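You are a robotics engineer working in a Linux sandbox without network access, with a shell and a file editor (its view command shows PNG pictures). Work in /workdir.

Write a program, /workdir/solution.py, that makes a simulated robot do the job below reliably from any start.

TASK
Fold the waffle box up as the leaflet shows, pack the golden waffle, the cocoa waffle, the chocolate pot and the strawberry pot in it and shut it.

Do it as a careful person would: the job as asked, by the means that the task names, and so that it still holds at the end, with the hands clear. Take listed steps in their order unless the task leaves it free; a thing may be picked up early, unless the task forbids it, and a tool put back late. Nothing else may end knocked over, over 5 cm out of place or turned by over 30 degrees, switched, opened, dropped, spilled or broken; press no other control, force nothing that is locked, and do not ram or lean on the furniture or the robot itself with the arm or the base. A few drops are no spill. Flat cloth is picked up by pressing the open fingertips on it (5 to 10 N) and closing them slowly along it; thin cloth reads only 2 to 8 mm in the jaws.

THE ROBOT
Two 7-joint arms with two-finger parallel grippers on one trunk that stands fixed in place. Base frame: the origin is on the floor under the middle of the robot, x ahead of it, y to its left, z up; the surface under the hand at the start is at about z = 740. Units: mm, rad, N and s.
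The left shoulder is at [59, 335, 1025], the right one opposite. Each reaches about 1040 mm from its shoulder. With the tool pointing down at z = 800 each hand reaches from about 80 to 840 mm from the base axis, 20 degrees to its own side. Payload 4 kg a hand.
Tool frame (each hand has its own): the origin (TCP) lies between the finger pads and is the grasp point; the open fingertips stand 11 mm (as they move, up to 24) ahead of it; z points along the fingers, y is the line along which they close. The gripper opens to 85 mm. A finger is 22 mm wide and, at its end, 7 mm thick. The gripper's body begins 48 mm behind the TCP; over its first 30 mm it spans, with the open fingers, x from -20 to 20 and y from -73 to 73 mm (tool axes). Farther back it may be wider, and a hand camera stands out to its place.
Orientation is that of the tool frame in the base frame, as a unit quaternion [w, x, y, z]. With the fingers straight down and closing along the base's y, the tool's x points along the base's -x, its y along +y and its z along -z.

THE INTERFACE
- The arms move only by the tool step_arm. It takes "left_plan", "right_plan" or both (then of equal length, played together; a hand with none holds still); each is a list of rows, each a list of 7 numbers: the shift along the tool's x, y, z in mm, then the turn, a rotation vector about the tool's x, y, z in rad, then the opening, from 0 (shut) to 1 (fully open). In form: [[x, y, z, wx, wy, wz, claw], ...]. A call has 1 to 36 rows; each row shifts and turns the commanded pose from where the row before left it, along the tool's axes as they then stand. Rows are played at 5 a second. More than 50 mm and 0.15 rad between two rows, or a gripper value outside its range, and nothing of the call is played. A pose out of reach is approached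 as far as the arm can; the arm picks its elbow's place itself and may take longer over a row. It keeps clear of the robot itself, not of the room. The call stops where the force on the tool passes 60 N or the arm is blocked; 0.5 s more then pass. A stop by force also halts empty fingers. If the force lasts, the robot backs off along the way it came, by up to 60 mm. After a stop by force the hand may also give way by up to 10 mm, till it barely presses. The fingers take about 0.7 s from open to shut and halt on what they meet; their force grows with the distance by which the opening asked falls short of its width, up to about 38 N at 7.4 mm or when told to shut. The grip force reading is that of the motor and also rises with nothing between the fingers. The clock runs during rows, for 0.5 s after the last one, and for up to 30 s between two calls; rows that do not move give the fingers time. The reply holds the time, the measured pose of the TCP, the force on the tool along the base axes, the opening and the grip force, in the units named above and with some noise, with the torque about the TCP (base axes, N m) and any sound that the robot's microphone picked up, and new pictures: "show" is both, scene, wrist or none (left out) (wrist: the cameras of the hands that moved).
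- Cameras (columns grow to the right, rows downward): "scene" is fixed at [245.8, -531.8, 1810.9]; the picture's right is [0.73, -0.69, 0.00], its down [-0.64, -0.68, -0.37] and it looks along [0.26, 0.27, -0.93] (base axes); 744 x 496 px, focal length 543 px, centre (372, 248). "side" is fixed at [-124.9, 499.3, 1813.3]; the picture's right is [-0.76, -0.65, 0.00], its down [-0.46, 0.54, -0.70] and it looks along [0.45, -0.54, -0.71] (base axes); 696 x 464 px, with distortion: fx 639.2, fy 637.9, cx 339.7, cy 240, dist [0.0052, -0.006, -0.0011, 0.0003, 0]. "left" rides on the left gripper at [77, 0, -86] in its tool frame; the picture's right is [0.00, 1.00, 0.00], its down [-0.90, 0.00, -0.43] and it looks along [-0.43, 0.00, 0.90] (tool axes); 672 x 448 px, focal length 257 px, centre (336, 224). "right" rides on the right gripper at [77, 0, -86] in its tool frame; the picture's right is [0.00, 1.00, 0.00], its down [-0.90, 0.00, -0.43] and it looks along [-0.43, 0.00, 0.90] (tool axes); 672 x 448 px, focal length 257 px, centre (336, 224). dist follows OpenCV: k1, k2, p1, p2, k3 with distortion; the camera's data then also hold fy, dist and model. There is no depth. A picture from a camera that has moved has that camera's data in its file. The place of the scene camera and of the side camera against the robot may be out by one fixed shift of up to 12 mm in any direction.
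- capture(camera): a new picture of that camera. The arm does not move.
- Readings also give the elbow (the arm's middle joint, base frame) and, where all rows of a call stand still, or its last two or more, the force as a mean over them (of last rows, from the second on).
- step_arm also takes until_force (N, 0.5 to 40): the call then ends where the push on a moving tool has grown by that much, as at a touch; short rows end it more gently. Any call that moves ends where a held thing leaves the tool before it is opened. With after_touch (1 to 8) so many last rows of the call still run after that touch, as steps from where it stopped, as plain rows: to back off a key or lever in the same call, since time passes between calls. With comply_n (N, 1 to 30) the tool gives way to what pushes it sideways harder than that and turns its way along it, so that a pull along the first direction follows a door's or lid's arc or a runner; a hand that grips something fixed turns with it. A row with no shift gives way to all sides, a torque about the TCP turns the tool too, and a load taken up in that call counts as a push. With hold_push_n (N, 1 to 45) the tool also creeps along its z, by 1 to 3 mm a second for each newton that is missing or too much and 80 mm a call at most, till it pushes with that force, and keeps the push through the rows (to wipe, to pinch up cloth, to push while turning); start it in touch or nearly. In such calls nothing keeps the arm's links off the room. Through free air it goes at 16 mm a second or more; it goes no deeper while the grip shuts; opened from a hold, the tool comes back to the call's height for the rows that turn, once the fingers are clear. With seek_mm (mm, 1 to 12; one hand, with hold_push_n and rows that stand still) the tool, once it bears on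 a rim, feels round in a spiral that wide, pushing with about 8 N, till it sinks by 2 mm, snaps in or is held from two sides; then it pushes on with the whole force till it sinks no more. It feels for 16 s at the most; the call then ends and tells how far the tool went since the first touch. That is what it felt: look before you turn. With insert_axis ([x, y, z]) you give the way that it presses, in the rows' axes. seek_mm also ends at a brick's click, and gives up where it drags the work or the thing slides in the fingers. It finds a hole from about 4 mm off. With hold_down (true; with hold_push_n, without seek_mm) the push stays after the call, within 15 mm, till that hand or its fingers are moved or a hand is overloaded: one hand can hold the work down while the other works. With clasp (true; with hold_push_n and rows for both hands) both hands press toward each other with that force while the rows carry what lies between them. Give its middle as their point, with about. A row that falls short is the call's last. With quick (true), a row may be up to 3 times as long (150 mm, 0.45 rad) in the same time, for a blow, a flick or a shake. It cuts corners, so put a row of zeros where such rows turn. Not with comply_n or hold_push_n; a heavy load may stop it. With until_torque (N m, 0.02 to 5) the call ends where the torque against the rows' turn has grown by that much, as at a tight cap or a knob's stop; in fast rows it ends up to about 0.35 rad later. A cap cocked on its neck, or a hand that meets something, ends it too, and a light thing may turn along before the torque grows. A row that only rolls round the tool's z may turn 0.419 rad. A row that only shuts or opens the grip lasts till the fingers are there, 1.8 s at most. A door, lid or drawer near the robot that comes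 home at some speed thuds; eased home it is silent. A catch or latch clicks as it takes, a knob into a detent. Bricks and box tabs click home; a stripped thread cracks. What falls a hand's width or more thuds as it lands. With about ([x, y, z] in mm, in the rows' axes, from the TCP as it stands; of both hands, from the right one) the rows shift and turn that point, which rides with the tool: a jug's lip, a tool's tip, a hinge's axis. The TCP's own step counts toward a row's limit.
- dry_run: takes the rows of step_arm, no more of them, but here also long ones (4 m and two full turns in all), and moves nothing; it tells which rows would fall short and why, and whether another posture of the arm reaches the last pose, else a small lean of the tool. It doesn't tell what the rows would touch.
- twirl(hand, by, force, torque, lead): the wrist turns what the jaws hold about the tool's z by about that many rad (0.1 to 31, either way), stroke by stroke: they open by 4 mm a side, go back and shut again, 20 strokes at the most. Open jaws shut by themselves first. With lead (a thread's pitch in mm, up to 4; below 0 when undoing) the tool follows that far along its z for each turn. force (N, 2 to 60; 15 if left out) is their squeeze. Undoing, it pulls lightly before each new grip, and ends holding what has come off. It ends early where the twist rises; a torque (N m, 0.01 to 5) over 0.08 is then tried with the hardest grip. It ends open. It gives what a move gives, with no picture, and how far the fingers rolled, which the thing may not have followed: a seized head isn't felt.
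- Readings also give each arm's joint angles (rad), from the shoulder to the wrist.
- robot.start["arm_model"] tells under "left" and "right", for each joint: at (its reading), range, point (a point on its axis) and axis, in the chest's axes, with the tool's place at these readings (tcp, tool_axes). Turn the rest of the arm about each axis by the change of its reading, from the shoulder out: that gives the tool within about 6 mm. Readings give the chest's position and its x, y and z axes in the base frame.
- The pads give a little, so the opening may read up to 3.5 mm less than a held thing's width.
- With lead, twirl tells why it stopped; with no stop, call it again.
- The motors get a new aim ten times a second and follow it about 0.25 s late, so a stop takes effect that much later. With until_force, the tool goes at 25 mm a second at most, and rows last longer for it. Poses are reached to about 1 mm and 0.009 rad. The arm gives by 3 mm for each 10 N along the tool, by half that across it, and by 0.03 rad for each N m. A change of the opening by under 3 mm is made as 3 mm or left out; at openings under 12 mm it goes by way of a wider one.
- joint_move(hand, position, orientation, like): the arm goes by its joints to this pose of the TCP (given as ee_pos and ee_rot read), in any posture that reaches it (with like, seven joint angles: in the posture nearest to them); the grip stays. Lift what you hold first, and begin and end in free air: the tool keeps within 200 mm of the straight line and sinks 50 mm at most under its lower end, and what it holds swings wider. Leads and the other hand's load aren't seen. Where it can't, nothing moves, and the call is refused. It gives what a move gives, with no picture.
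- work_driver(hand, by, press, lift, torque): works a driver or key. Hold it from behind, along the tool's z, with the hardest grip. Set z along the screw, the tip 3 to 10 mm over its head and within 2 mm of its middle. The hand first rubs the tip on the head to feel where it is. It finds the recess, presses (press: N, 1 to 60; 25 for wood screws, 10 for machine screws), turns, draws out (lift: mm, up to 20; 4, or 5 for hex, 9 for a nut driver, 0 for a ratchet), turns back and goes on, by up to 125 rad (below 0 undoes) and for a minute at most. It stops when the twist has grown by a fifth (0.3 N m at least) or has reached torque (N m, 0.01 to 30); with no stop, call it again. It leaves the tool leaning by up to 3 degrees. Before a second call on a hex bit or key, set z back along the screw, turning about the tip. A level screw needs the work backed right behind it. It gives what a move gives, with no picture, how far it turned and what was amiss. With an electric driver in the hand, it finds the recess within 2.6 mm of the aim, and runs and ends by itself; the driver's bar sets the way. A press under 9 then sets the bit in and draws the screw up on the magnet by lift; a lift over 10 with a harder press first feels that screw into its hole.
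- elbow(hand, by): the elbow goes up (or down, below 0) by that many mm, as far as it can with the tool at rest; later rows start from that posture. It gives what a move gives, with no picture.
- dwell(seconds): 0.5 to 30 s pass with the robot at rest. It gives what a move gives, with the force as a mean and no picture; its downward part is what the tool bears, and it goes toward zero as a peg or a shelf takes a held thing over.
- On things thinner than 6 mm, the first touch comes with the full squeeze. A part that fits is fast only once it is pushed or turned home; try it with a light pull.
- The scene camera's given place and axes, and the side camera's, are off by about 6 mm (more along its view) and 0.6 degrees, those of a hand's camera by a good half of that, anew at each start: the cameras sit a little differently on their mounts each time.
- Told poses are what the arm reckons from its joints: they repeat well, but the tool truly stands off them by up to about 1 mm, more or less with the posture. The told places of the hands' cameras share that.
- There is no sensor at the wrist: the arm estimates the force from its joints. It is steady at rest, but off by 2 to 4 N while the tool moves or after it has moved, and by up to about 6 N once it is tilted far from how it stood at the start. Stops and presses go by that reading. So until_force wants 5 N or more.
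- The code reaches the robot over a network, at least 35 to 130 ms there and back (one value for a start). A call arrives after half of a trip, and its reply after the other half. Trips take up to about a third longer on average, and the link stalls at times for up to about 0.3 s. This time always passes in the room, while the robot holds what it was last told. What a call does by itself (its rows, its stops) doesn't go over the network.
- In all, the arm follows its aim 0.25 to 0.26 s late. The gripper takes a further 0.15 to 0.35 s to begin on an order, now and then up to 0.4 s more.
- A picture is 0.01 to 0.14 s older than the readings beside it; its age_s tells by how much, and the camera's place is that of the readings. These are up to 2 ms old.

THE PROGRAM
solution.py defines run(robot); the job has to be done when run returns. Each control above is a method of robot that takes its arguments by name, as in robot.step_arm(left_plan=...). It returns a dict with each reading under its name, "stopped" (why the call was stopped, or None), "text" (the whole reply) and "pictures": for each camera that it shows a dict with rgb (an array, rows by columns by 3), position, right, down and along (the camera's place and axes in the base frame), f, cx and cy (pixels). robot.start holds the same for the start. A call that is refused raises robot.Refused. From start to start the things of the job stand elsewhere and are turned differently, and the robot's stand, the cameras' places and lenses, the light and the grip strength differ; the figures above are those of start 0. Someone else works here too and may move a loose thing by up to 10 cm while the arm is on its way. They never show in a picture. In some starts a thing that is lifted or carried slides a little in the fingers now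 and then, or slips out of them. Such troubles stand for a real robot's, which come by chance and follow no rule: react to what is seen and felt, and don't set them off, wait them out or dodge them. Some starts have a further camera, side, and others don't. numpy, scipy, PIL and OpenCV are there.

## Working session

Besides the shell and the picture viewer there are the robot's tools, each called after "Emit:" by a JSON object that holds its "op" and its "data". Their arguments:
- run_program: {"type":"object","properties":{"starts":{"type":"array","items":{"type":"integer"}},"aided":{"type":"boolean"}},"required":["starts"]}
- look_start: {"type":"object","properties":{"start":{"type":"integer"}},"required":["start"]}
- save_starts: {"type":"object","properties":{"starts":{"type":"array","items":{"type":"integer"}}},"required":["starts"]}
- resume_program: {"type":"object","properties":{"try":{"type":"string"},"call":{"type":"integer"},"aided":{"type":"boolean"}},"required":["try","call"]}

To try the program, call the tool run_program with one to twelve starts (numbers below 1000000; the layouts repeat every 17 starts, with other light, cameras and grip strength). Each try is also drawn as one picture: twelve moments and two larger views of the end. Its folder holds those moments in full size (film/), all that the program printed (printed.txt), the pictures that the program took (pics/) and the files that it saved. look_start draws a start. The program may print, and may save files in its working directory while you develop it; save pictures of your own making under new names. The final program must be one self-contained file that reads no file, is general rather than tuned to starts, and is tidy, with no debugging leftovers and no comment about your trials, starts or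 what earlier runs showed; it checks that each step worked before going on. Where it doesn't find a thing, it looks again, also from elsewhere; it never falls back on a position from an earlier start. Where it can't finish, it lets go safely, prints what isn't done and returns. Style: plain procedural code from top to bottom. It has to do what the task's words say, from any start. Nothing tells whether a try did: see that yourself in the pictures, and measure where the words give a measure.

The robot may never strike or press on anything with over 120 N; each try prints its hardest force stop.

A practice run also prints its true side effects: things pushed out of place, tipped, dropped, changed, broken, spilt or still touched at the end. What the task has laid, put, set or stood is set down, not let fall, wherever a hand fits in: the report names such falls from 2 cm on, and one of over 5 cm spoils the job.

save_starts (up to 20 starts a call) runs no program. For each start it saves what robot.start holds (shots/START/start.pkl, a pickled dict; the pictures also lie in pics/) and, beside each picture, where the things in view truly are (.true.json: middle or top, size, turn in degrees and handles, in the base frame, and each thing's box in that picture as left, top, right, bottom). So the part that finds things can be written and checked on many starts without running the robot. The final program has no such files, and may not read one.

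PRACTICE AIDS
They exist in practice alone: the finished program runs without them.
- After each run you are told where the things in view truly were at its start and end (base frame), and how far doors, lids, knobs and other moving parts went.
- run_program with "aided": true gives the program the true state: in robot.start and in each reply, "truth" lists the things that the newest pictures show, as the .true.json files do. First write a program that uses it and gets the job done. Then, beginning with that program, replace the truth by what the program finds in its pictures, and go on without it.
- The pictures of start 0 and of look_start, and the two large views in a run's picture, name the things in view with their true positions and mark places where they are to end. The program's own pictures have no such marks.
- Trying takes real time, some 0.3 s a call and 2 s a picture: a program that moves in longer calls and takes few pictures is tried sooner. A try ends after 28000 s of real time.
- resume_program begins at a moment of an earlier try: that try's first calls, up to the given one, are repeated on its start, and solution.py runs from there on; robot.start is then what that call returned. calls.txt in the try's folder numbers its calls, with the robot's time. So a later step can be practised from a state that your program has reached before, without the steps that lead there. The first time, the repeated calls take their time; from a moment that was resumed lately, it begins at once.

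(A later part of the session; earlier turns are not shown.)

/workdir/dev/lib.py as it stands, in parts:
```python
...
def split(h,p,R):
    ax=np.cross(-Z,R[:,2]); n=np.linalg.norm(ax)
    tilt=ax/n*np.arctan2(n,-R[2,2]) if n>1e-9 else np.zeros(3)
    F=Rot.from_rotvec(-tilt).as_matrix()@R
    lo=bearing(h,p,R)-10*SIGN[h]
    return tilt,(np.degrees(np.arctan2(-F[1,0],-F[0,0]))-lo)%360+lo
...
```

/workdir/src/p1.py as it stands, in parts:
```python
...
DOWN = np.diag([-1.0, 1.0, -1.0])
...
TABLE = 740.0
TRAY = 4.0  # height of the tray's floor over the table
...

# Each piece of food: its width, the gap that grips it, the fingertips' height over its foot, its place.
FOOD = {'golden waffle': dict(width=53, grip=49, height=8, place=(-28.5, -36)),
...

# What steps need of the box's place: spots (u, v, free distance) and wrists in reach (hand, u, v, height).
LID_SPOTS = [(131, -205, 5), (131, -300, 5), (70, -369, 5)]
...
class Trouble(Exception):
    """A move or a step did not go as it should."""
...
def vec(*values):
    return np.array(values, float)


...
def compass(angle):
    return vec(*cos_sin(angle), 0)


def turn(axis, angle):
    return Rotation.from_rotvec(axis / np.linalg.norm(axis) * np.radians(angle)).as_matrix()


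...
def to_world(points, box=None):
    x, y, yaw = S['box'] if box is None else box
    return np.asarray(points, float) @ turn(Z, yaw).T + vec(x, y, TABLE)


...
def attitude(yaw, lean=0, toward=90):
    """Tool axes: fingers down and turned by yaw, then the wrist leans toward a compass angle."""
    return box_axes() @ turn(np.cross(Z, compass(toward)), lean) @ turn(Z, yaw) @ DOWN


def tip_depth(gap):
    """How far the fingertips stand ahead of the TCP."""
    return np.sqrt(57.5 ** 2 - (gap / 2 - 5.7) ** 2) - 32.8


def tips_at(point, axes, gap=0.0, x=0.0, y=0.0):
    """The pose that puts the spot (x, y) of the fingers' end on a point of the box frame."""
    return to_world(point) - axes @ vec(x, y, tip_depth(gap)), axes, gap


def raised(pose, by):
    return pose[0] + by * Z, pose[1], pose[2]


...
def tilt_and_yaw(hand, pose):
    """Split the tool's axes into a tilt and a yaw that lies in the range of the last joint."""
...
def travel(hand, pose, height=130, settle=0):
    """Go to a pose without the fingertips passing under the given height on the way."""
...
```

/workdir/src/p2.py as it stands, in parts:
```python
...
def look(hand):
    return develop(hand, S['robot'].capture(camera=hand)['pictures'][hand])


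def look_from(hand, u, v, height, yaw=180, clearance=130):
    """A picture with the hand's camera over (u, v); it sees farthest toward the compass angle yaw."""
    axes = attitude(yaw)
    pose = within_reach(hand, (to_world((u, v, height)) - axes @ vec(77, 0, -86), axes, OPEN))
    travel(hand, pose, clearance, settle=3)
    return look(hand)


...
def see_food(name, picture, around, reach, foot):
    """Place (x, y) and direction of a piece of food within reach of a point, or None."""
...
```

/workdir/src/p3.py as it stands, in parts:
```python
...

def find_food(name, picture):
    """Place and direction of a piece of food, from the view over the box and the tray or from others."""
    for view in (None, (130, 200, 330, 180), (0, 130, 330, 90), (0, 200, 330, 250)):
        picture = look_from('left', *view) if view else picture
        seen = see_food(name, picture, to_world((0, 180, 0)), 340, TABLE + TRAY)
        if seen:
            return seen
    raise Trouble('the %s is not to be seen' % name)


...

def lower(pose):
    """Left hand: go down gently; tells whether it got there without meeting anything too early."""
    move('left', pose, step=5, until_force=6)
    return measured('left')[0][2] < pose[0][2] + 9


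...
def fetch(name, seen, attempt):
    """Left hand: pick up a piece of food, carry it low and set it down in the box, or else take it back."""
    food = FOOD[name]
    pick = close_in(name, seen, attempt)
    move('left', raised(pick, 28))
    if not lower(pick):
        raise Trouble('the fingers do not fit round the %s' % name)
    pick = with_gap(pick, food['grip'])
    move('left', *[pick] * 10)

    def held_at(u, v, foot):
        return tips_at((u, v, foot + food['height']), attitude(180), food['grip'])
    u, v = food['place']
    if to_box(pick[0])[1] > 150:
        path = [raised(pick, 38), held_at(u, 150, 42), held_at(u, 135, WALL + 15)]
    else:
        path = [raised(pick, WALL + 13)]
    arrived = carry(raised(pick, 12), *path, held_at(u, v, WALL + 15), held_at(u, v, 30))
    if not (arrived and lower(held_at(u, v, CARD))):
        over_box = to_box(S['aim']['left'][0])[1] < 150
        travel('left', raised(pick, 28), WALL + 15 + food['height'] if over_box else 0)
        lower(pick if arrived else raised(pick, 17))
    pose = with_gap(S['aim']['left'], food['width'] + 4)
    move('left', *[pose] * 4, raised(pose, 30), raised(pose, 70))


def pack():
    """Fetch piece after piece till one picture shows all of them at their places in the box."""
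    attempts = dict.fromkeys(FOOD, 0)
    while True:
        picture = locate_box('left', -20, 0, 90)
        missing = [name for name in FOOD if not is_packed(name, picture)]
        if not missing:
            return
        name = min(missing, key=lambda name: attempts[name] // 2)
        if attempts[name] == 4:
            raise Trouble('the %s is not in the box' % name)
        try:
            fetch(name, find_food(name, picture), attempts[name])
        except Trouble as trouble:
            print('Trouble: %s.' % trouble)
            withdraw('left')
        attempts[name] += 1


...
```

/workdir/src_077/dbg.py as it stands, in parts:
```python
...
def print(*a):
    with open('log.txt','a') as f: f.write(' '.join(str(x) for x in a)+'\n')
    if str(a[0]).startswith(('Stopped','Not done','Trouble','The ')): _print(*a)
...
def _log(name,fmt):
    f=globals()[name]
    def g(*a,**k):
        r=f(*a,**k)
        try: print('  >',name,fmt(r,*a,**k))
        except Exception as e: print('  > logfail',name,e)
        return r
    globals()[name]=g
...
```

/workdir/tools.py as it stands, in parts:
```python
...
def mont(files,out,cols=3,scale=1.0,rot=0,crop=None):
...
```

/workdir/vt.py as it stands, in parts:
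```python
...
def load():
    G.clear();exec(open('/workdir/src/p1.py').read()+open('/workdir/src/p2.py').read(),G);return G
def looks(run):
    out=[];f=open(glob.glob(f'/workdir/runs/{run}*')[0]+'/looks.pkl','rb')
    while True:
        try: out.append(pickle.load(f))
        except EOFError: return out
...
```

```bash
cd /workdir && sed -n 420,480p src/p3.py; cat src/dbg.py; cat b; ls; ls tries 2>/dev/null | tail -20
```

```text
                    ((-150, 36, 15), (-125, 40, 12), (-108, 44, 10), (-98, 45, 8), (-92, 45, 6))], step=8)
    move('right', behind_box(-92, 52, 4), behind_box(-89, 59, 2), behind_box(-80, 68, 0), step=4)
    move('right', on_lid(55, 22), on_lid(60, 25), on_lid(64, 45), on_lid(68, 70), step=6)
    move('left', before_box(150, 25, 35), before_box(150, 60, 4), before_box(135, 60, 4))
    move('left', before_box(85, 60, 4), step=4)
    move('right', on_lid(72, 70), on_lid(76, 70), on_lid(80, 70), step=2)
    move('left', before_box(100, 64, 4), before_box(130, 100, 10), step=8)
    move('right', on_lid(84, 90), on_lid(88, 120), on_lid(92, 150), step=8)
    wait(8)
    move('right', behind_box(58, 75, 0), step=5)
    S['shape'].update({'back wall': 90, 'lid': 90, 'flap': 88})
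    park('left')
    picture = look_from('right', 0, -5, 240, 90, 90)
    park('right', 270)
    track_box([picture], 24, 6)
    if panel_angle('lid', picture, range(40, 92)) < 88 or is_packed('strawberry pot', picture):
        raise Trouble('the lid does not stay shut')


# ---------------------------------------------------------------- the job

STEPS = (('finding the blank', survey),
         ('folding the sides up', fold_sides),
         ('folding the back ears in', fold_back_ears),
         ('folding the front ears in', fold_front_ears),
         ('folding the front wall', fold_front),
         ('creasing the flap and the wings', crease_lid),
         ('raising the back wall and the lid', raise_lid),
         ('packing the waffles and pots', pack),
         ('shutting the lid', shut))


def begin(robot):
    S.clear()
    S.update(robot=robot, reply=robot.start, model=robot.start['arm_model'], hold=None, carrying=False, clicks=0,
             shape={}, wood={}, mounts={hand: np.zeros(6) for hand in HANDS}, box=vec(*SEARCH_MIDDLE))
    S['aim'] = {hand: (*measured(hand), OPEN) for hand in HANDS}


def run(robot):
    """Take the steps in order; one that goes wrong is tried once more with the hands drawn clear."""
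    begin(robot)
    for number, (_, step) in enumerate(STEPS):
        for _ in range(2):
            try:
                step()
                break
            except (Trouble, robot.Refused) as trouble:
                print('Trouble: %s.' % trouble)
                for hand in sorted(HANDS, key=lambda hand: bool(S['hold']) and S['hold'][0] == hand):
                    withdraw(hand)
        else:
            print('Not done: %s.' % ', '.join(name for name, _ in STEPS[number:]))
            return

# ======== development overlay
import pickle,base64,traceback,time
RESUME=None
D={'T':{},'n':0,'err':vec(0,0,0),'v':1,'step':''}
TRUE={'far side':'left side','near side':'right side','far back ear':'left back ear','near back ear':'right back ear','far front ear':'left front ear','near front ear':'right front ear','front wall':'front wall','wall top':'wall top','inner wall':'inner wall','back wall':'back wall','lid':'lid','flap':'lid flap','far wing':'left lid wing','near wing':'right lid wing'}
_print=print
def print(*a):
    with open('log.txt','a') as f: f.write(' '.join(str(x) for x in a)+'\n')
    if str(a[0]).startswith(('Stopped','Not done','Trouble','The ')): _print(*a)
def f1(v,n=1): return ','.join(f'{x:.{n}f}' for x in v)
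PIV={'waffle box back wall':(0,-92),'waffle box front wall':(0,92),'waffle box left side':(88.4,0),'waffle box right side':(-88.4,0)}
def true_box(things):
    T={t['name']:t for t in things or []}
    if 'waffle box' not in T: return None
    A=[(0,0)];B=[T['waffle box']['centre'][:2]]
    for k,v in PIV.items():
        if k in T: A.append(v);B.append(T[k]['pivot'][:2])
    A=np.array(A,float);B=np.array(B,float);a0,b0=A.mean(0),B.mean(0);A=A-a0;B=B-b0
    an=np.degrees(np.arctan2((A[:,0]*B[:,1]-A[:,1]*B[:,0]).sum(),(A*B).sum())) if len(A)>2 else (T['waffle box']['yaw']+360)%360-180
    return vec(*(b0-(turn(Z,an)@vec(*a0,0))[:2]),an)
class Spy:
    def __init__(s,r): s.r=r;s.start=r.start;s.Refused=r.Refused;s.ang={}
    def __getattr__(s,k):
        def f(**a):
            r=getattr(s.r,k)(**a);D['n']+=1
            for t in r.get('truth') or []: D['T'][t['name']]=t
            o=f"#{D['n']} {k[:4]}"
            hs=[h for h in HANDS if h+'_plan' in a or a.get('hand')==h]
            for h in hs:
                p=vec(*r[h+'_ee_pos']);F=vec(*r[h+'_wrist_force'])
                if 'box' in S: p=to_box(p);F=F@box_axes()
                o+=f" {h[0].upper()} {f1(p,0)} F={f1(F,0)} w={r[h+'_gripper_width']}/{r[h+'_gripper_force']} q={f1(np.degrees(r[h+'_joint angles']),0)} ey={r[h+'_elbow'][1]:.0f}"
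            for n in TRUE:
                t=D['T'].get('waffle box '+TRUE[n])
                if t and abs(t['now']-s.ang.get(n,0))>=1.5: s.ang[n]=t['now'];o+=f" {''.join(w[0] for w in n.split()) if n not in ('far wing','flap','lid') else n[:4].strip()+n[4:5]}={t['now']:.0f}"
            if k=='capture':
                b=true_box(r.get('truth'));o+=' '+a['camera']
                if b is not None and 'box' in S: o+=f" box {f1(b)} miss {f1(S['box']-b)}";D['tb']=b
                h=a['camera']
                if h in HANDS:
                    with open('looks.pkl','ab') as fl: pickle.dump(dict(n=D['n'],step=D['step'],hand=h,pic=r['pictures'][h],tool=measured(h),gap=jaw_width(h),truth=r.get('truth'),true=b,box=S.get('box'),shape=dict(S['shape']),T=dict(D['T']),aims=dict(S['aim']),mount=S.get('mount')),fl)
            if r.get('stopped'): o+=' STOP '+r['stopped'][:110]
            ex=[l[:160] for l in r['text'].split('\n') if k!='capture' and not l.startswith(('time:','left_','right_','chest','stopped in','left joints allow','right joints allow','stops so far','head pan'))]
            print(o,*ex)
            return r
        return f
def checkpoint(tag):
    print('==',tag,'call',D['n'],'t',S['reply']['time'])
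    with open('state.pkl','ab') as f: pickle.dump(dict(tag=tag,S={k:v for k,v in S.items() if k not in ('robot','reply')},D=D),f)
_begin=begin
def _wrap(i,name,fn):
    def g():
        if i<D.get('from',0) or i>D.get('to',99): return
        D['step']=name;D['i']=i;checkpoint(i)
        globals()[fn.__name__]()
    return g
STEPS=tuple((n,_wrap(i,n,f)) for i,(n,f) in enumerate(STEPS))
def begin(robot):
    _begin(robot);S['robot']=Spy(robot) if 'model' in S else None
    if RESUME:
        st=pickle.loads(base64.b64decode(RESUME));S.update(st['S']);D.update(st['D']);D['from']=st['tag']
    D.update(OPT)
if True:
    _b=_begin
    def _begin(robot):
        if RESUME: robot.start.setdefault('arm_model',None)
        _b(robot)
_run=run
def run(robot):
    t=time.time()
    try: _run(robot)
    except Exception: print('CRASH',traceback.format_exc());_print('CRASH')
    print('== end call',D['n'],'t',S['reply']['time'],'real',round(time.time()-t))
def _log(name,fmt):
    f=globals()[name]
    def g(*a,**k):
        r=f(*a,**k)
        try: print('  >',name,fmt(r,*a,**k))
        except Exception as e: print('  > logfail',name,e)
        return r
    globals()[name]=g
def _tb():
    try: return D['tb']
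    except KeyError: return S['box']
_log('track_box',lambda r,*a,**k:f"{r} box {f1(S['box'])} MISS {f1(S['box']-_tb())}")
_log('panel_angle',lambda r,n,*a,**k:f"{n} {r} true {D['T'].get('waffle box '+TRUE[n],{}).get('now')}")
_log('best_place',lambda r,*a,**k:f"{f1(r,0)} margin {margins(r[None],*a)[0]:.0f}")
_log('see_food',lambda r,n,*a,**k:f"{n} "+('None' if r is None else f"{f1(r[0])} yaw {r[1]:.0f} MISS {f1(r[0]-D['T'][n]['centre'][:2]) if n in D['T'] else ''}"))
OPT={}
#!/usr/bin/env python3
"""./b [t|v|f] [-r TRY STEP] [-o 'dict'] [-x extra.py]"""
import sys,pickle,base64,glob,os,py_compile
os.chdir('/workdir');a=sys.argv[1:]
fs={'t':['p1','p2t','p3','dbg'],'v':['p1','p2','p3','dbg'],'f':['p1','p2','p3']}[a[0]]
s=''.join(open(f'src/{f}.py').read() for f in fs)
if '-x' in a: s+=open(a[a.index('-x')+1]).read()
if '-o' in a: s+='\nOPT='+a[a.index('-o')+1]+'\n'
if '-r' in a:
    i=a.index('-r');d=glob.glob(f'runs/{a[i+1]}*')[0];f=open(d+'/state.pkl','rb')
    while True:
        st=pickle.load(f)
        if str(st['tag'])==a[i+2]: break
    print(d,'resume at call',st['D']['n'])
    s=s.replace('RESUME=None','RESUME='+repr(base64.b64encode(pickle.dumps(st)).decode()))
open('solution.py','w').write(s);py_compile.compile('solution.py',doraise=True)
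__pycache__
b
dev
final_078.py
frames.pkl
kin.py
last
lg
lp
mk
needs.py
pics
runs
shots
sm
sm2
solution.py
src
src_057
src_061
src_065
src_077
start0
t1.py
t10.py
t11.py
t2.py
t3.py
t4.py
t5.py
t6.py
t7.py
t8.py
t9.py
tools.py
v
vt.py
x1.py
```

```bash
cd /workdir && ls runs | tr '\n' ' ' | cut -c1-3000; echo; ls runs/078_start155; cat runs/078_start155/printed.txt | head -30; python3 - <<'E'
import json,glob
for f in sorted(glob.glob('shots/*/pics/*scene*.true.json'))[:3]:
    d=json.load(open(f))
    d=d if isinstance(d,list) else d.get('things',d)
    for t in d:
        if 'box ' not in t['name']: print(f.split('/')[1],{k:v for k,v in t.items() if k!='box'})
E
```

```text
002_start0 003_start12 004_start12 005_start12 006_start12 007_start12 008_start12 009_start12 010_start12 011_start12 012_start12 013_start12 014_start12 015_start12 016_start12 017_start12 018_start12 019_start12 020_start12 021_start12 022_start12 023_start12 024_start12 025_start12 026_start12 027_start12 028_start12 029_start12 030_start12 031_start12 032_start12 033_start12 034_start12 035_start12 036_start12 037_start12 038_start12 039_start12 040_start12 041_start12 042_start12 043_start12 044_start12 045_start12 046_start12 047_start12 048_start12 049_start12 050_start12 051_start12 052_start12 053_start12 054_start12 055_start12 056_start8 057_start17 057_start19 057_start21 057_start26 058_start102 058_start104 058_start107 058_start108 058_start111 058_start112 058_start117 058_start118 059_start104 059_start111 060_start102 060_start107 060_start108 060_start112 060_start117 060_start118 061_start102 061_start103 061_start107 061_start109 061_start110 061_start112 062_start103 063_start109 064_start102 065_start119 065_start121 065_start122 065_start123 065_start125 065_start128 065_start130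 065_start131 065_start132 065_start133 065_start134 065_start135 066_start121 067_start128 068_start121 069_start121 070_start119 071_start119 072_start130 073_start130 074_start131 075_start125 076_start125 077_start136 077_start137 077_start138 077_start139 077_start140 077_start141 077_start142 077_start143 077_start144 077_start145 077_start146 077_start147 078_start148 078_start149 078_start150 078_start151 078_start152 078_start153 078_start154 078_start155 078_start156 078_start157 078_start158 078_start159 

calls.txt
film
film.png
pics
printed.txt
solution.py
Trouble: the strawberry pot is not under the fingers.
Trouble: the strawberry pot is not under the fingers.
Trouble: the strawberry pot is not under the fingers.
Trouble: the strawberry pot is not under the fingers.
Trouble: the strawberry pot is not in the box.
Trouble: the strawberry pot is not under the fingers.
Trouble: the strawberry pot is not under the fingers.
Trouble: the strawberry pot is not under the fingers.
Trouble: the strawberry pot is not under the fingers.
Trouble: the strawberry pot is not in the box.
Not done: packing the waffles and pots, shutting the lid.
0 {'name': 'waffle box', 'centre': [505.0, -321.0, 741.0], 'size': [177.0, 184.0, 2.0], 'yaw': -176.0, 'tilt': 0, 'foot_top_z': [740.0, 742.0]}
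0 {'name': 'golden waffle', 'centre': [567.0, 50.0, 754.0], 'size': [94.0, 53.0, 21.0], 'yaw': -96.0, 'tilt': 0, 'foot_top_z': [744.0, 765.0]}
0 {'name': 'cocoa waffle', 'centre': [481.0, 67.0, 754.0], 'size': [92.0, 55.0, 21.0], 'yaw': -105.0, 'tilt': 0, 'foot_top_z': [744.0, 765.0]}
0 {'name': 'chocolate pot', 'centre': [405.0, 125.0, 755.0], 'size': [48.0, 48.0, 23.0], 'yaw': -101.0, 'tilt': 0, 'foot_top_z': [744.0, 767.0]}
0 {'name': 'strawberry pot', 'centre': [389.0, 42.0, 755.0], 'size': [48.0, 48.0, 23.0], 'yaw': -101.0, 'tilt': 0, 'foot_top_z': [744.0, 767.0]}
0 {'name': 'order tray', 'centre': [483.0, 66.0, 746.0], 'size': [200.0, 270.0, 13.0], 'yaw': -101.0, 'tilt': 0, 'foot_top_z': [740.0, 753.0]}
1 {'name': 'waffle box', 'centre': [495.0, -201.0, 741.0], 'size': [177.0, 184.0, 2.0], 'yaw': 173.0, 'tilt': 0, 'foot_top_z': [740.0, 742.0]}
1 {'name': 'golden waffle', 'centre': [567.0, 167.0, 754.0], 'size': [94.0, 53.0, 21.0], 'yaw': -80.0, 'tilt': 0, 'foot_top_z': [744.0, 765.0]}
1 {'name': 'cocoa waffle', 'centre': [479.0, 160.0, 754.0], 'size': [92.0, 55.0, 21.0], 'yaw': -89.0, 'tilt': 0, 'foot_top_z': [744.0, 765.0]}
1 {'name': 'chocolate pot', 'centre': [391.0, 195.0, 755.0], 'size': [48.0, 48.0, 23.0], 'yaw': -85.0, 'tilt': 0, 'foot_top_z': [744.0, 767.0]}
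1 {'name': 'strawberry pot', 'centre': [398.0, 111.0, 755.0], 'size': [48.0, 48.0, 23.0], 'yaw': -85.0, 'tilt': 0, 'foot_top_z': [744.0, 767.0]}
1 {'name': 'order tray', 'centre': [482.0, 160.0, 746.0], 'size': [200.0, 270.0, 13.0], 'yaw': -85.0, 'tilt': 0, 'foot_top_z': [740.0, 753.0]}
10 {'name': 'waffle box', 'centre': [480.0, -144.0, 741.0], 'size': [177.0, 184.0, 2.0], 'yaw': 156.0, 'tilt': 0, 'foot_top_z': [740.0, 742.0]}
10 {'name': 'golden waffle', 'centre': [580.0, 197.0, 754.0], 'size': [94.0, 53.0, 21.0], 'yaw': -96.0, 'tilt': 0, 'foot_top_z': [744.0, 765.0]}
10 {'name': 'cocoa waffle', 'centre': [493.0, 213.0, 754.0], 'size': [92.0, 55.0, 21.0], 'yaw': -105.0, 'tilt': 0, 'foot_top_z': [744.0, 765.0]}
10 {'name': 'chocolate pot', 'centre': [418.0, 270.0, 755.0], 'size': [48.0, 48.0, 23.0], 'yaw': -101.0, 'tilt': 0, 'foot_top_z': [744.0, 767.0]}
10 {'name': 'strawberry pot', 'centre': [402.0, 188.0, 755.0], 'size': [48.0, 48.0, 23.0], 'yaw': -101.0, 'tilt': 0, 'foot_top_z': [744.0, 767.0]}
10 {'name': 'order tray', 'centre': [496.0, 213.0, 746.0], 'size': [200.0, 270.0, 13.0], 'yaw': -101.0, 'tilt': 0, 'foot_top_z': [740.0, 753.0]}
```

```bash
cd /workdir && cat > mv.py <<'E'
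import pickle,glob,numpy as np,sys
N=['golden waffle','cocoa waffle','chocolate pot','strawberry pot']
def load(f):
    f=open(f,'rb')
    while True:
        try: yield pickle.load(f)
        except EOFError: return
for d in sorted(glob.glob('runs/0[5-7]*/looks.pkl')):
    prev={}
    for L in load(d):
        for t in L.get('truth') or []:
            n=t['name']
            if n in N:
                c=np.array(t['centre'])
                if n in prev and np.linalg.norm(c-prev[n])>12:
                    b=L['true'] if L['true'] is not None else L['box']
                    if np.linalg.norm(c[:2]-b[:2])>100:
                        print(d.split('/')[1],L['n'],L['step'][:8],n,'moved',np.round(c-prev[n]),'yaw',t.get('yaw'),'others',{m[:4]:int(np.linalg.norm(np.array(L['T'][m]['centre'][:2])-c[:2])) for m in N if m!=n and m in L['T']})
                prev[n]=c
E
python3 mv.py
```

```text
059_start104 220 packing  strawberry pot moved [88. 17.  0.] yaw -97.0 others {'gold': 299, 'coco': 231, 'choc': 282}
```

```bash
cd /workdir && ls runs/078_start155/pics | grep -v json | tr '\n' ' '; echo; sed -n 150,215p runs/078_start155/calls.txt | cut -c1-150; cat vt.py | head -60; cat tools.py | head -60
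```

```text
000_left.png 000_right.png 000_scene.png 000_side.png 006_right.png 010_right.png 012_right.png 015_right.png 019_left.png 021_left.png 024_left.png 031_left.png 044_left.png 049_right.png 058_right.png 065_right.png 077_right.png 090_right.png 099_left.png 111_left.png 131_left.png 154_right.png 161_right.png 168_right.png 178_right.png 188_right.png 198_right.png 205_right.png 217_right.png 221_left.png 223_left.png 225_left.png 235_left.png 237_left.png 246_left.png 248_left.png 250_left.png 259_left.png 261_left.png 264_left.png 266_left.png 269_left.png 271_left.png 275_left.png 277_left.png 280_left.png 284_left.png 286_left.png 289_left.png 291_left.png 294_left.png 297_left.png 300_left.png 302_left.png 305_left.png 
150 348.5 s step_arm
151 350.4 s step_arm
152 350.4 s capture
153 351.7 s step_arm
154 354.2 s step_arm
155 355.5 s step_arm
156 357.2 s step_arm
157 360.8 s step_arm
158 367.3 s dwell
159 369.3 s step_arm
160 371.3 s step_arm
161 371.3 s capture
162 372.9 s step_arm
163 376.0 s step_arm
164 378.6 s step_arm
165 379.5 s step_arm
166 381.0 s step_arm
167 383.2 s step_arm
168 383.2 s capture
169 385.1 s step_arm
170 388.8 s step_arm
171 391.5 s step_arm
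172 393.1 s dwell
173 399.2 s step_arm
174 403.8 s dwell
175 405.6 s step_arm
176 408.3 s step_arm
177 412.5 s step_arm
178 412.5 s capture
179 415.7 s step_arm
180 417.3 s step_arm
181 421.4 s step_arm
182 421.4 s capture
183 424.8 s step_arm
184 424.8 s capture
185 426.6 s step_arm
186 426.6 s capture
187 427.6 s step_arm
188 429.3 s step_arm
189 431.4 s step_arm
190 433.5 s step_arm
191 439.3 s step_arm
192 441.2 s step_arm
193 443.1 s step_arm
194 447.0 s step_arm
195 447.1 s capture
196 450.2 s step_arm
197 450.3 s capture
198 451.1 s step_arm
199 452.8 s step_arm
200 455.8 s step_arm
201 461.3 s step_arm
202 463.1 s step_arm
203 465.2 s step_arm
204 469.1 s step_arm
205 469.2 s capture
206 472.4 s step_arm
207 472.4 s capture
208 474.4 s step_arm
209 474.4 s capture
210 475.2 s step_arm
211 477.0 s step_arm
212 479.5 s step_arm
213 484.1 s step_arm
214 485.8 s step_arm
215 488.4 s step_arm
import pickle,glob,numpy as np,sys,time
G={}
def load():
    G.clear();exec(open('/workdir/src/p1.py').read()+open('/workdir/src/p2.py').read(),G);return G
def looks(run):
    out=[];f=open(glob.glob(f'/workdir/runs/{run}*')[0]+'/looks.pkl','rb')
    while True:
        try: out.append(pickle.load(f))
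        except EOFError: return out
def fresh():
    S=G['S'];S.clear();S.update(shape={},wood={},mounts={h:np.zeros(6) for h in ('left','right')},box=np.array([450,-200,0.]));return S
np.set_printoptions(suppress=True,precision=2,linewidth=160)
import cv2
from PIL import Image
from tools import mont
def draw(p,sc=2,crop=None,mode='rgb'):
    S=G['S'];im=p['rgb'] if mode=='rgb' else np.repeat(np.clip(p[mode]*300+100,0,255).astype(np.uint8)[...,None],3,2)
    im=cv2.resize(im,None,fx=sc,fy=sc,interpolation=cv2.INTER_CUBIC)
    f=lambda px:np.round((px+.5)*sc-.5).astype(np.int32)
    for c in G['faces'](S['shape'],G['to_box'](G['camera'](p)[0])).values(): cv2.polylines(im,[f(G['project'](p,G['to_world'](c)))],True,(255,0,0))
    for q in G['match_outline'](p,3)[2]: cv2.circle(im,tuple(int(x) for x in f(q)),1,(0,0,255),-1)
    im=Image.fromarray(im)
    return im.crop([c*sc for c in crop]) if crop else im
def calib(run):
    L=looks(run);S=fresh();n=sum(l['step'].startswith('find') for l in L)
    P=[G['develop'](l['hand'],l['pic']) for l in L]
    S['box']=L[2]['true'].copy();G['fit_box'](P[1:n],True);return L,P,S
import json, pickle, glob
import numpy as np
def cam(path):
    c=json.load(open(path))
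    for k in ('position','right','down','along'): c[k]=np.array(c[k],float)
    return c
def ray(c,u,v):
    d=c['along']+c['right']*(u-c['cx'])/c['f']+c['down']*(v-c['cy'])/c.get('fy',c['f'])
    return d/np.linalg.norm(d)
def onz(c,u,v,z):
    d=ray(c,u,v); return c['position']+d*(z-c['position'][2])/d[2]
def tri(obs):
    A=np.zeros((3,3));b=np.zeros(3)
    for c,u,v in obs:
        d=ray(c,u,v);M=np.eye(3)-np.outer(d,d);A+=M;b+=M@c['position']
    return np.linalg.solve(A,b)
def proj(c,P):
    P=np.asarray(P,float)-c['position']
    z=P@c['along']
    return np.stack([c['cx']+c['f']*(P@c['right'])/z,c['cy']+c.get('fy',c['f'])*(P@c['down'])/z],-1)
from PIL import Image, ImageDraw
def mont(files,out,cols=3,scale=1.0,rot=0,crop=None):
    ims=[Image.open(f).convert('RGB') if isinstance(f,str) else f for f in files]
    if crop: ims=[i.crop(crop) for i in ims]
    if rot: ims=[i.rotate(rot,expand=True) for i in ims]
    ims=[i.resize((int(i.width*scale),int(i.height*scale)),Image.LANCZOS) for i in ims]
    W=max(i.width for i in ims);H=max(i.height for i in ims)
    M=Image.new('RGB',(W*cols,H*((len(ims)+cols-1)//cols)))
    for k,i in enumerate(ims):
        M.paste(i,((k%cols)*W,(k//cols)*H))
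        if isinstance(files[k],str): ImageDraw.Draw(M).text(((k%cols)*W+3,(k//cols)*H+3),files[k].split('/')[-1],fill=(255,255,0))
    M.save(out)
import cv2
def ortho(img,c,org,ang,xr,yr,s=2,z=742):
    a=np.radians(ang);ex=np.array([np.cos(a),np.sin(a),0]);ey=np.array([-np.sin(a),np.cos(a),0])
    X,Y=np.meshgrid(np.arange(xr[0],xr[1],1/s),np.arange(yr[1],yr[0],-1/s))
    P=np.array([org[0],org[1],z])+X[...,None]*ex+Y[...,None]*ey
    uv=proj(c,P).astype(np.float32)
    return cv2.remap(img,uv[...,0],uv[...,1],cv2.INTER_CUBIC)
```

```bash
cd /workdir && python3 -c "
from tools import mont
d='runs/078_start155/pics/'
mont([d+n+'_left.png' for n in ('221','223','225','235','237','246','248','250','259')],'v/m155b.png',3,0.75)"
```

```text
(no output)
```

View /workdir/v/m155b.png

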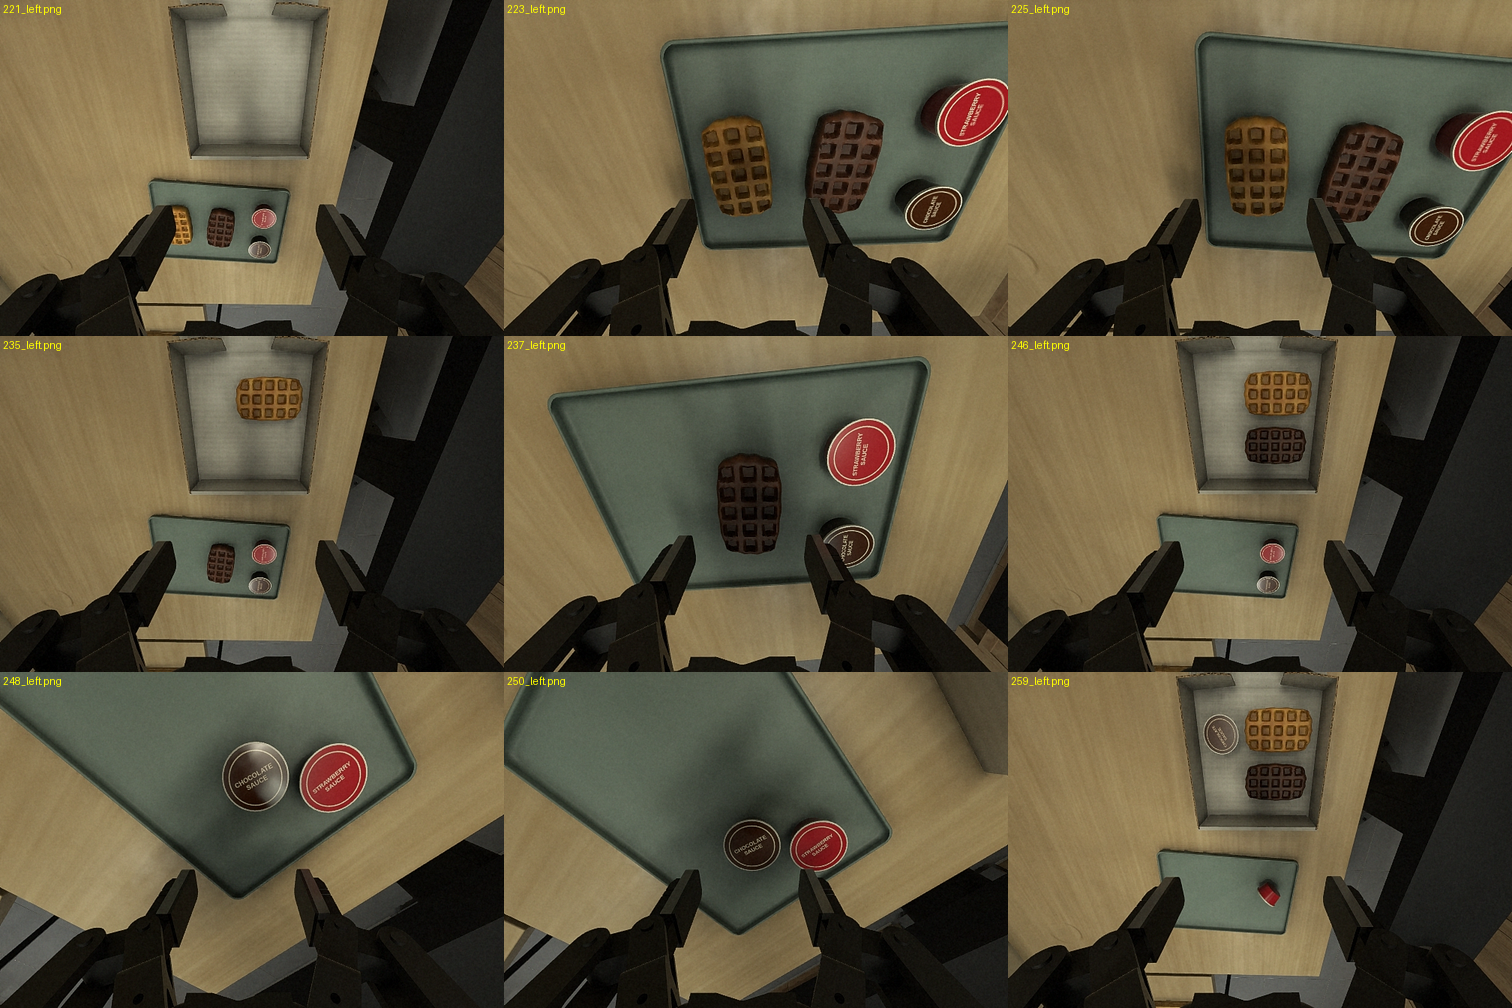

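```bash
cd /workdir && cp -r src src_078 && python3 - <<'E'
import re
p='src/p1.py';s=open(p).read()
old=s[s.index("# Each piece of food:"):s.index("# What steps need")]
new='''# Each piece of food: its size, the gap that grips it, the fingertips' height over its foot, its place.
FOOD = {'golden waffle': dict(length=94, width=53, grip=49, height=8, place=(-28.5, -36)),
        'cocoa waffle': dict(length=92, width=55, grip=51.3, height=8, place=(-28.5, 28)),
        'chocolate pot': dict(length=48, width=48, grip=44, height=10, place=(49.5, -36)),
        'strawberry pot': dict(length=48, width=48, grip=44, height=10, place=(49.5, 28))}

'''
open(p,'w').write(s.replace(old,new))
p='src/p3.py';s=open(p).read()
old=s[s.index("def find_food("):s.index("def lower(")]
new='''def find_food(name, missing, picture):
    """Places and directions of the pieces still to be packed, from a view that shows the named one."""
    for view in (None, (130, 200, 330, 180), (0, 130, 330, 90), (0, 200, 330, 250)):
        picture = look_from('left', *view) if view else picture
        seen = {each: see_food(each, picture, to_world((0, 180, 0)), 340, TABLE + TRAY) for each in missing}
        if seen[name]:
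            return {each: found for each, found in seen.items() if found}
    raise Trouble('the %s is not to be seen' % name)


def finger_room(name, seen, yaw, shift):
    """How far, up to 5 mm, the open fingers stay from the other pieces as they go down round this one."""
    half = FOOD[name]['width'] / 2 + 14
    fingers = vec(*[(x + shift, y, 0) for x in (-11, 0, 11) for y in (-half, half)]) @ turn(Z, yaw).T
    room = 5
    for other in seen.keys() - {name}:
        (place, direction), food = seen[other], FOOD[other]
        x, y, _ = ((fingers + vec(*(seen[name][0] - place), 0)) @ turn(Z, direction)).T
        beyond_end = np.maximum(np.abs(x) - (food['length'] - food['width']) / 2, 0)
        room = min(room, np.hypot(beyond_end, y).min() - food['width'] / 2)
    return room


def choose_grip(name, seen, attempt):
    """The pose to grip a piece, how far off its middle that is, and the room that the fingers have."""
    food, (place, direction) = FOOD[name], seen[name]
    if 'waffle' in name:
        grips = [((direction - 45) % 180 + 45, shift) for shift in (0, -10, 10, -20, 20)]
    else:
        grips = [(yaw, 0) for yaw in np.roll((135, 90, 180, 112, 157, 67, 202, 45), -attempt)]
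    yaw, shift = max(grips, key=lambda grip: finger_room(name, seen, *grip))
    place = vec(*place, TABLE + TRAY + food['height'] + tip_depth(food['grip'])) + shift * compass(yaw)
    return (place, turn(Z, yaw) @ DOWN, food['width'] + 14), shift, finger_room(name, seen, yaw, shift)


def close_in(name, seen, attempt):
    """Hover over a piece of food till it is seen under the fingers; gives the grip for it."""
    for _ in range(4):
        travel('left', raised(choose_grip(name, seen, attempt)[0], 55), 75, settle=3)
        picture, (place, direction) = look('left'), seen[name]
        now = {each: see_food(each, picture, seen[each][0], 80, TABLE + TRAY) for each in seen}
        if not now[name]:
            break
        seen = {each: now[each] or seen[each] for each in seen}
        if np.linalg.norm(now[name][0] - place) < 4 and abs((now[name][1] - direction + 90) % 180 - 90) < 4:
            return choose_grip(name, seen, attempt)
    raise Trouble('the %s is not under the fingers' % name)


'''
s=s.replace(old,new)
s=s.replace('''    pick = close_in(name, seen, attempt)
''','''    pick, shift, room = close_in(name, seen, attempt)
    if room < 0 and attempt < 2:
        raise Trouble('another piece lies too near the %s' % name)
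''')
s=s.replace("return tips_at((u, v, foot + food['height']), attitude(180), food['grip'])","return tips_at((u, v, foot + food['height']), attitude(180), food['grip'], shift)")
s=s.replace("fetch(name, find_food(name, picture), attempts[name])","fetch(name, find_food(name, missing, picture), attempts[name])")
open(p,'w').write(s)
E
cat >> src/dbg.py <<'E'
_log('choose_grip',lambda r,n,*a,**k:f"{n} yaw {tilt_and_yaw('left',r[0])[1]:.0f} shift {r[1]} room {r[2]:.1f}")
E
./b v
```

```text
(no output)
```

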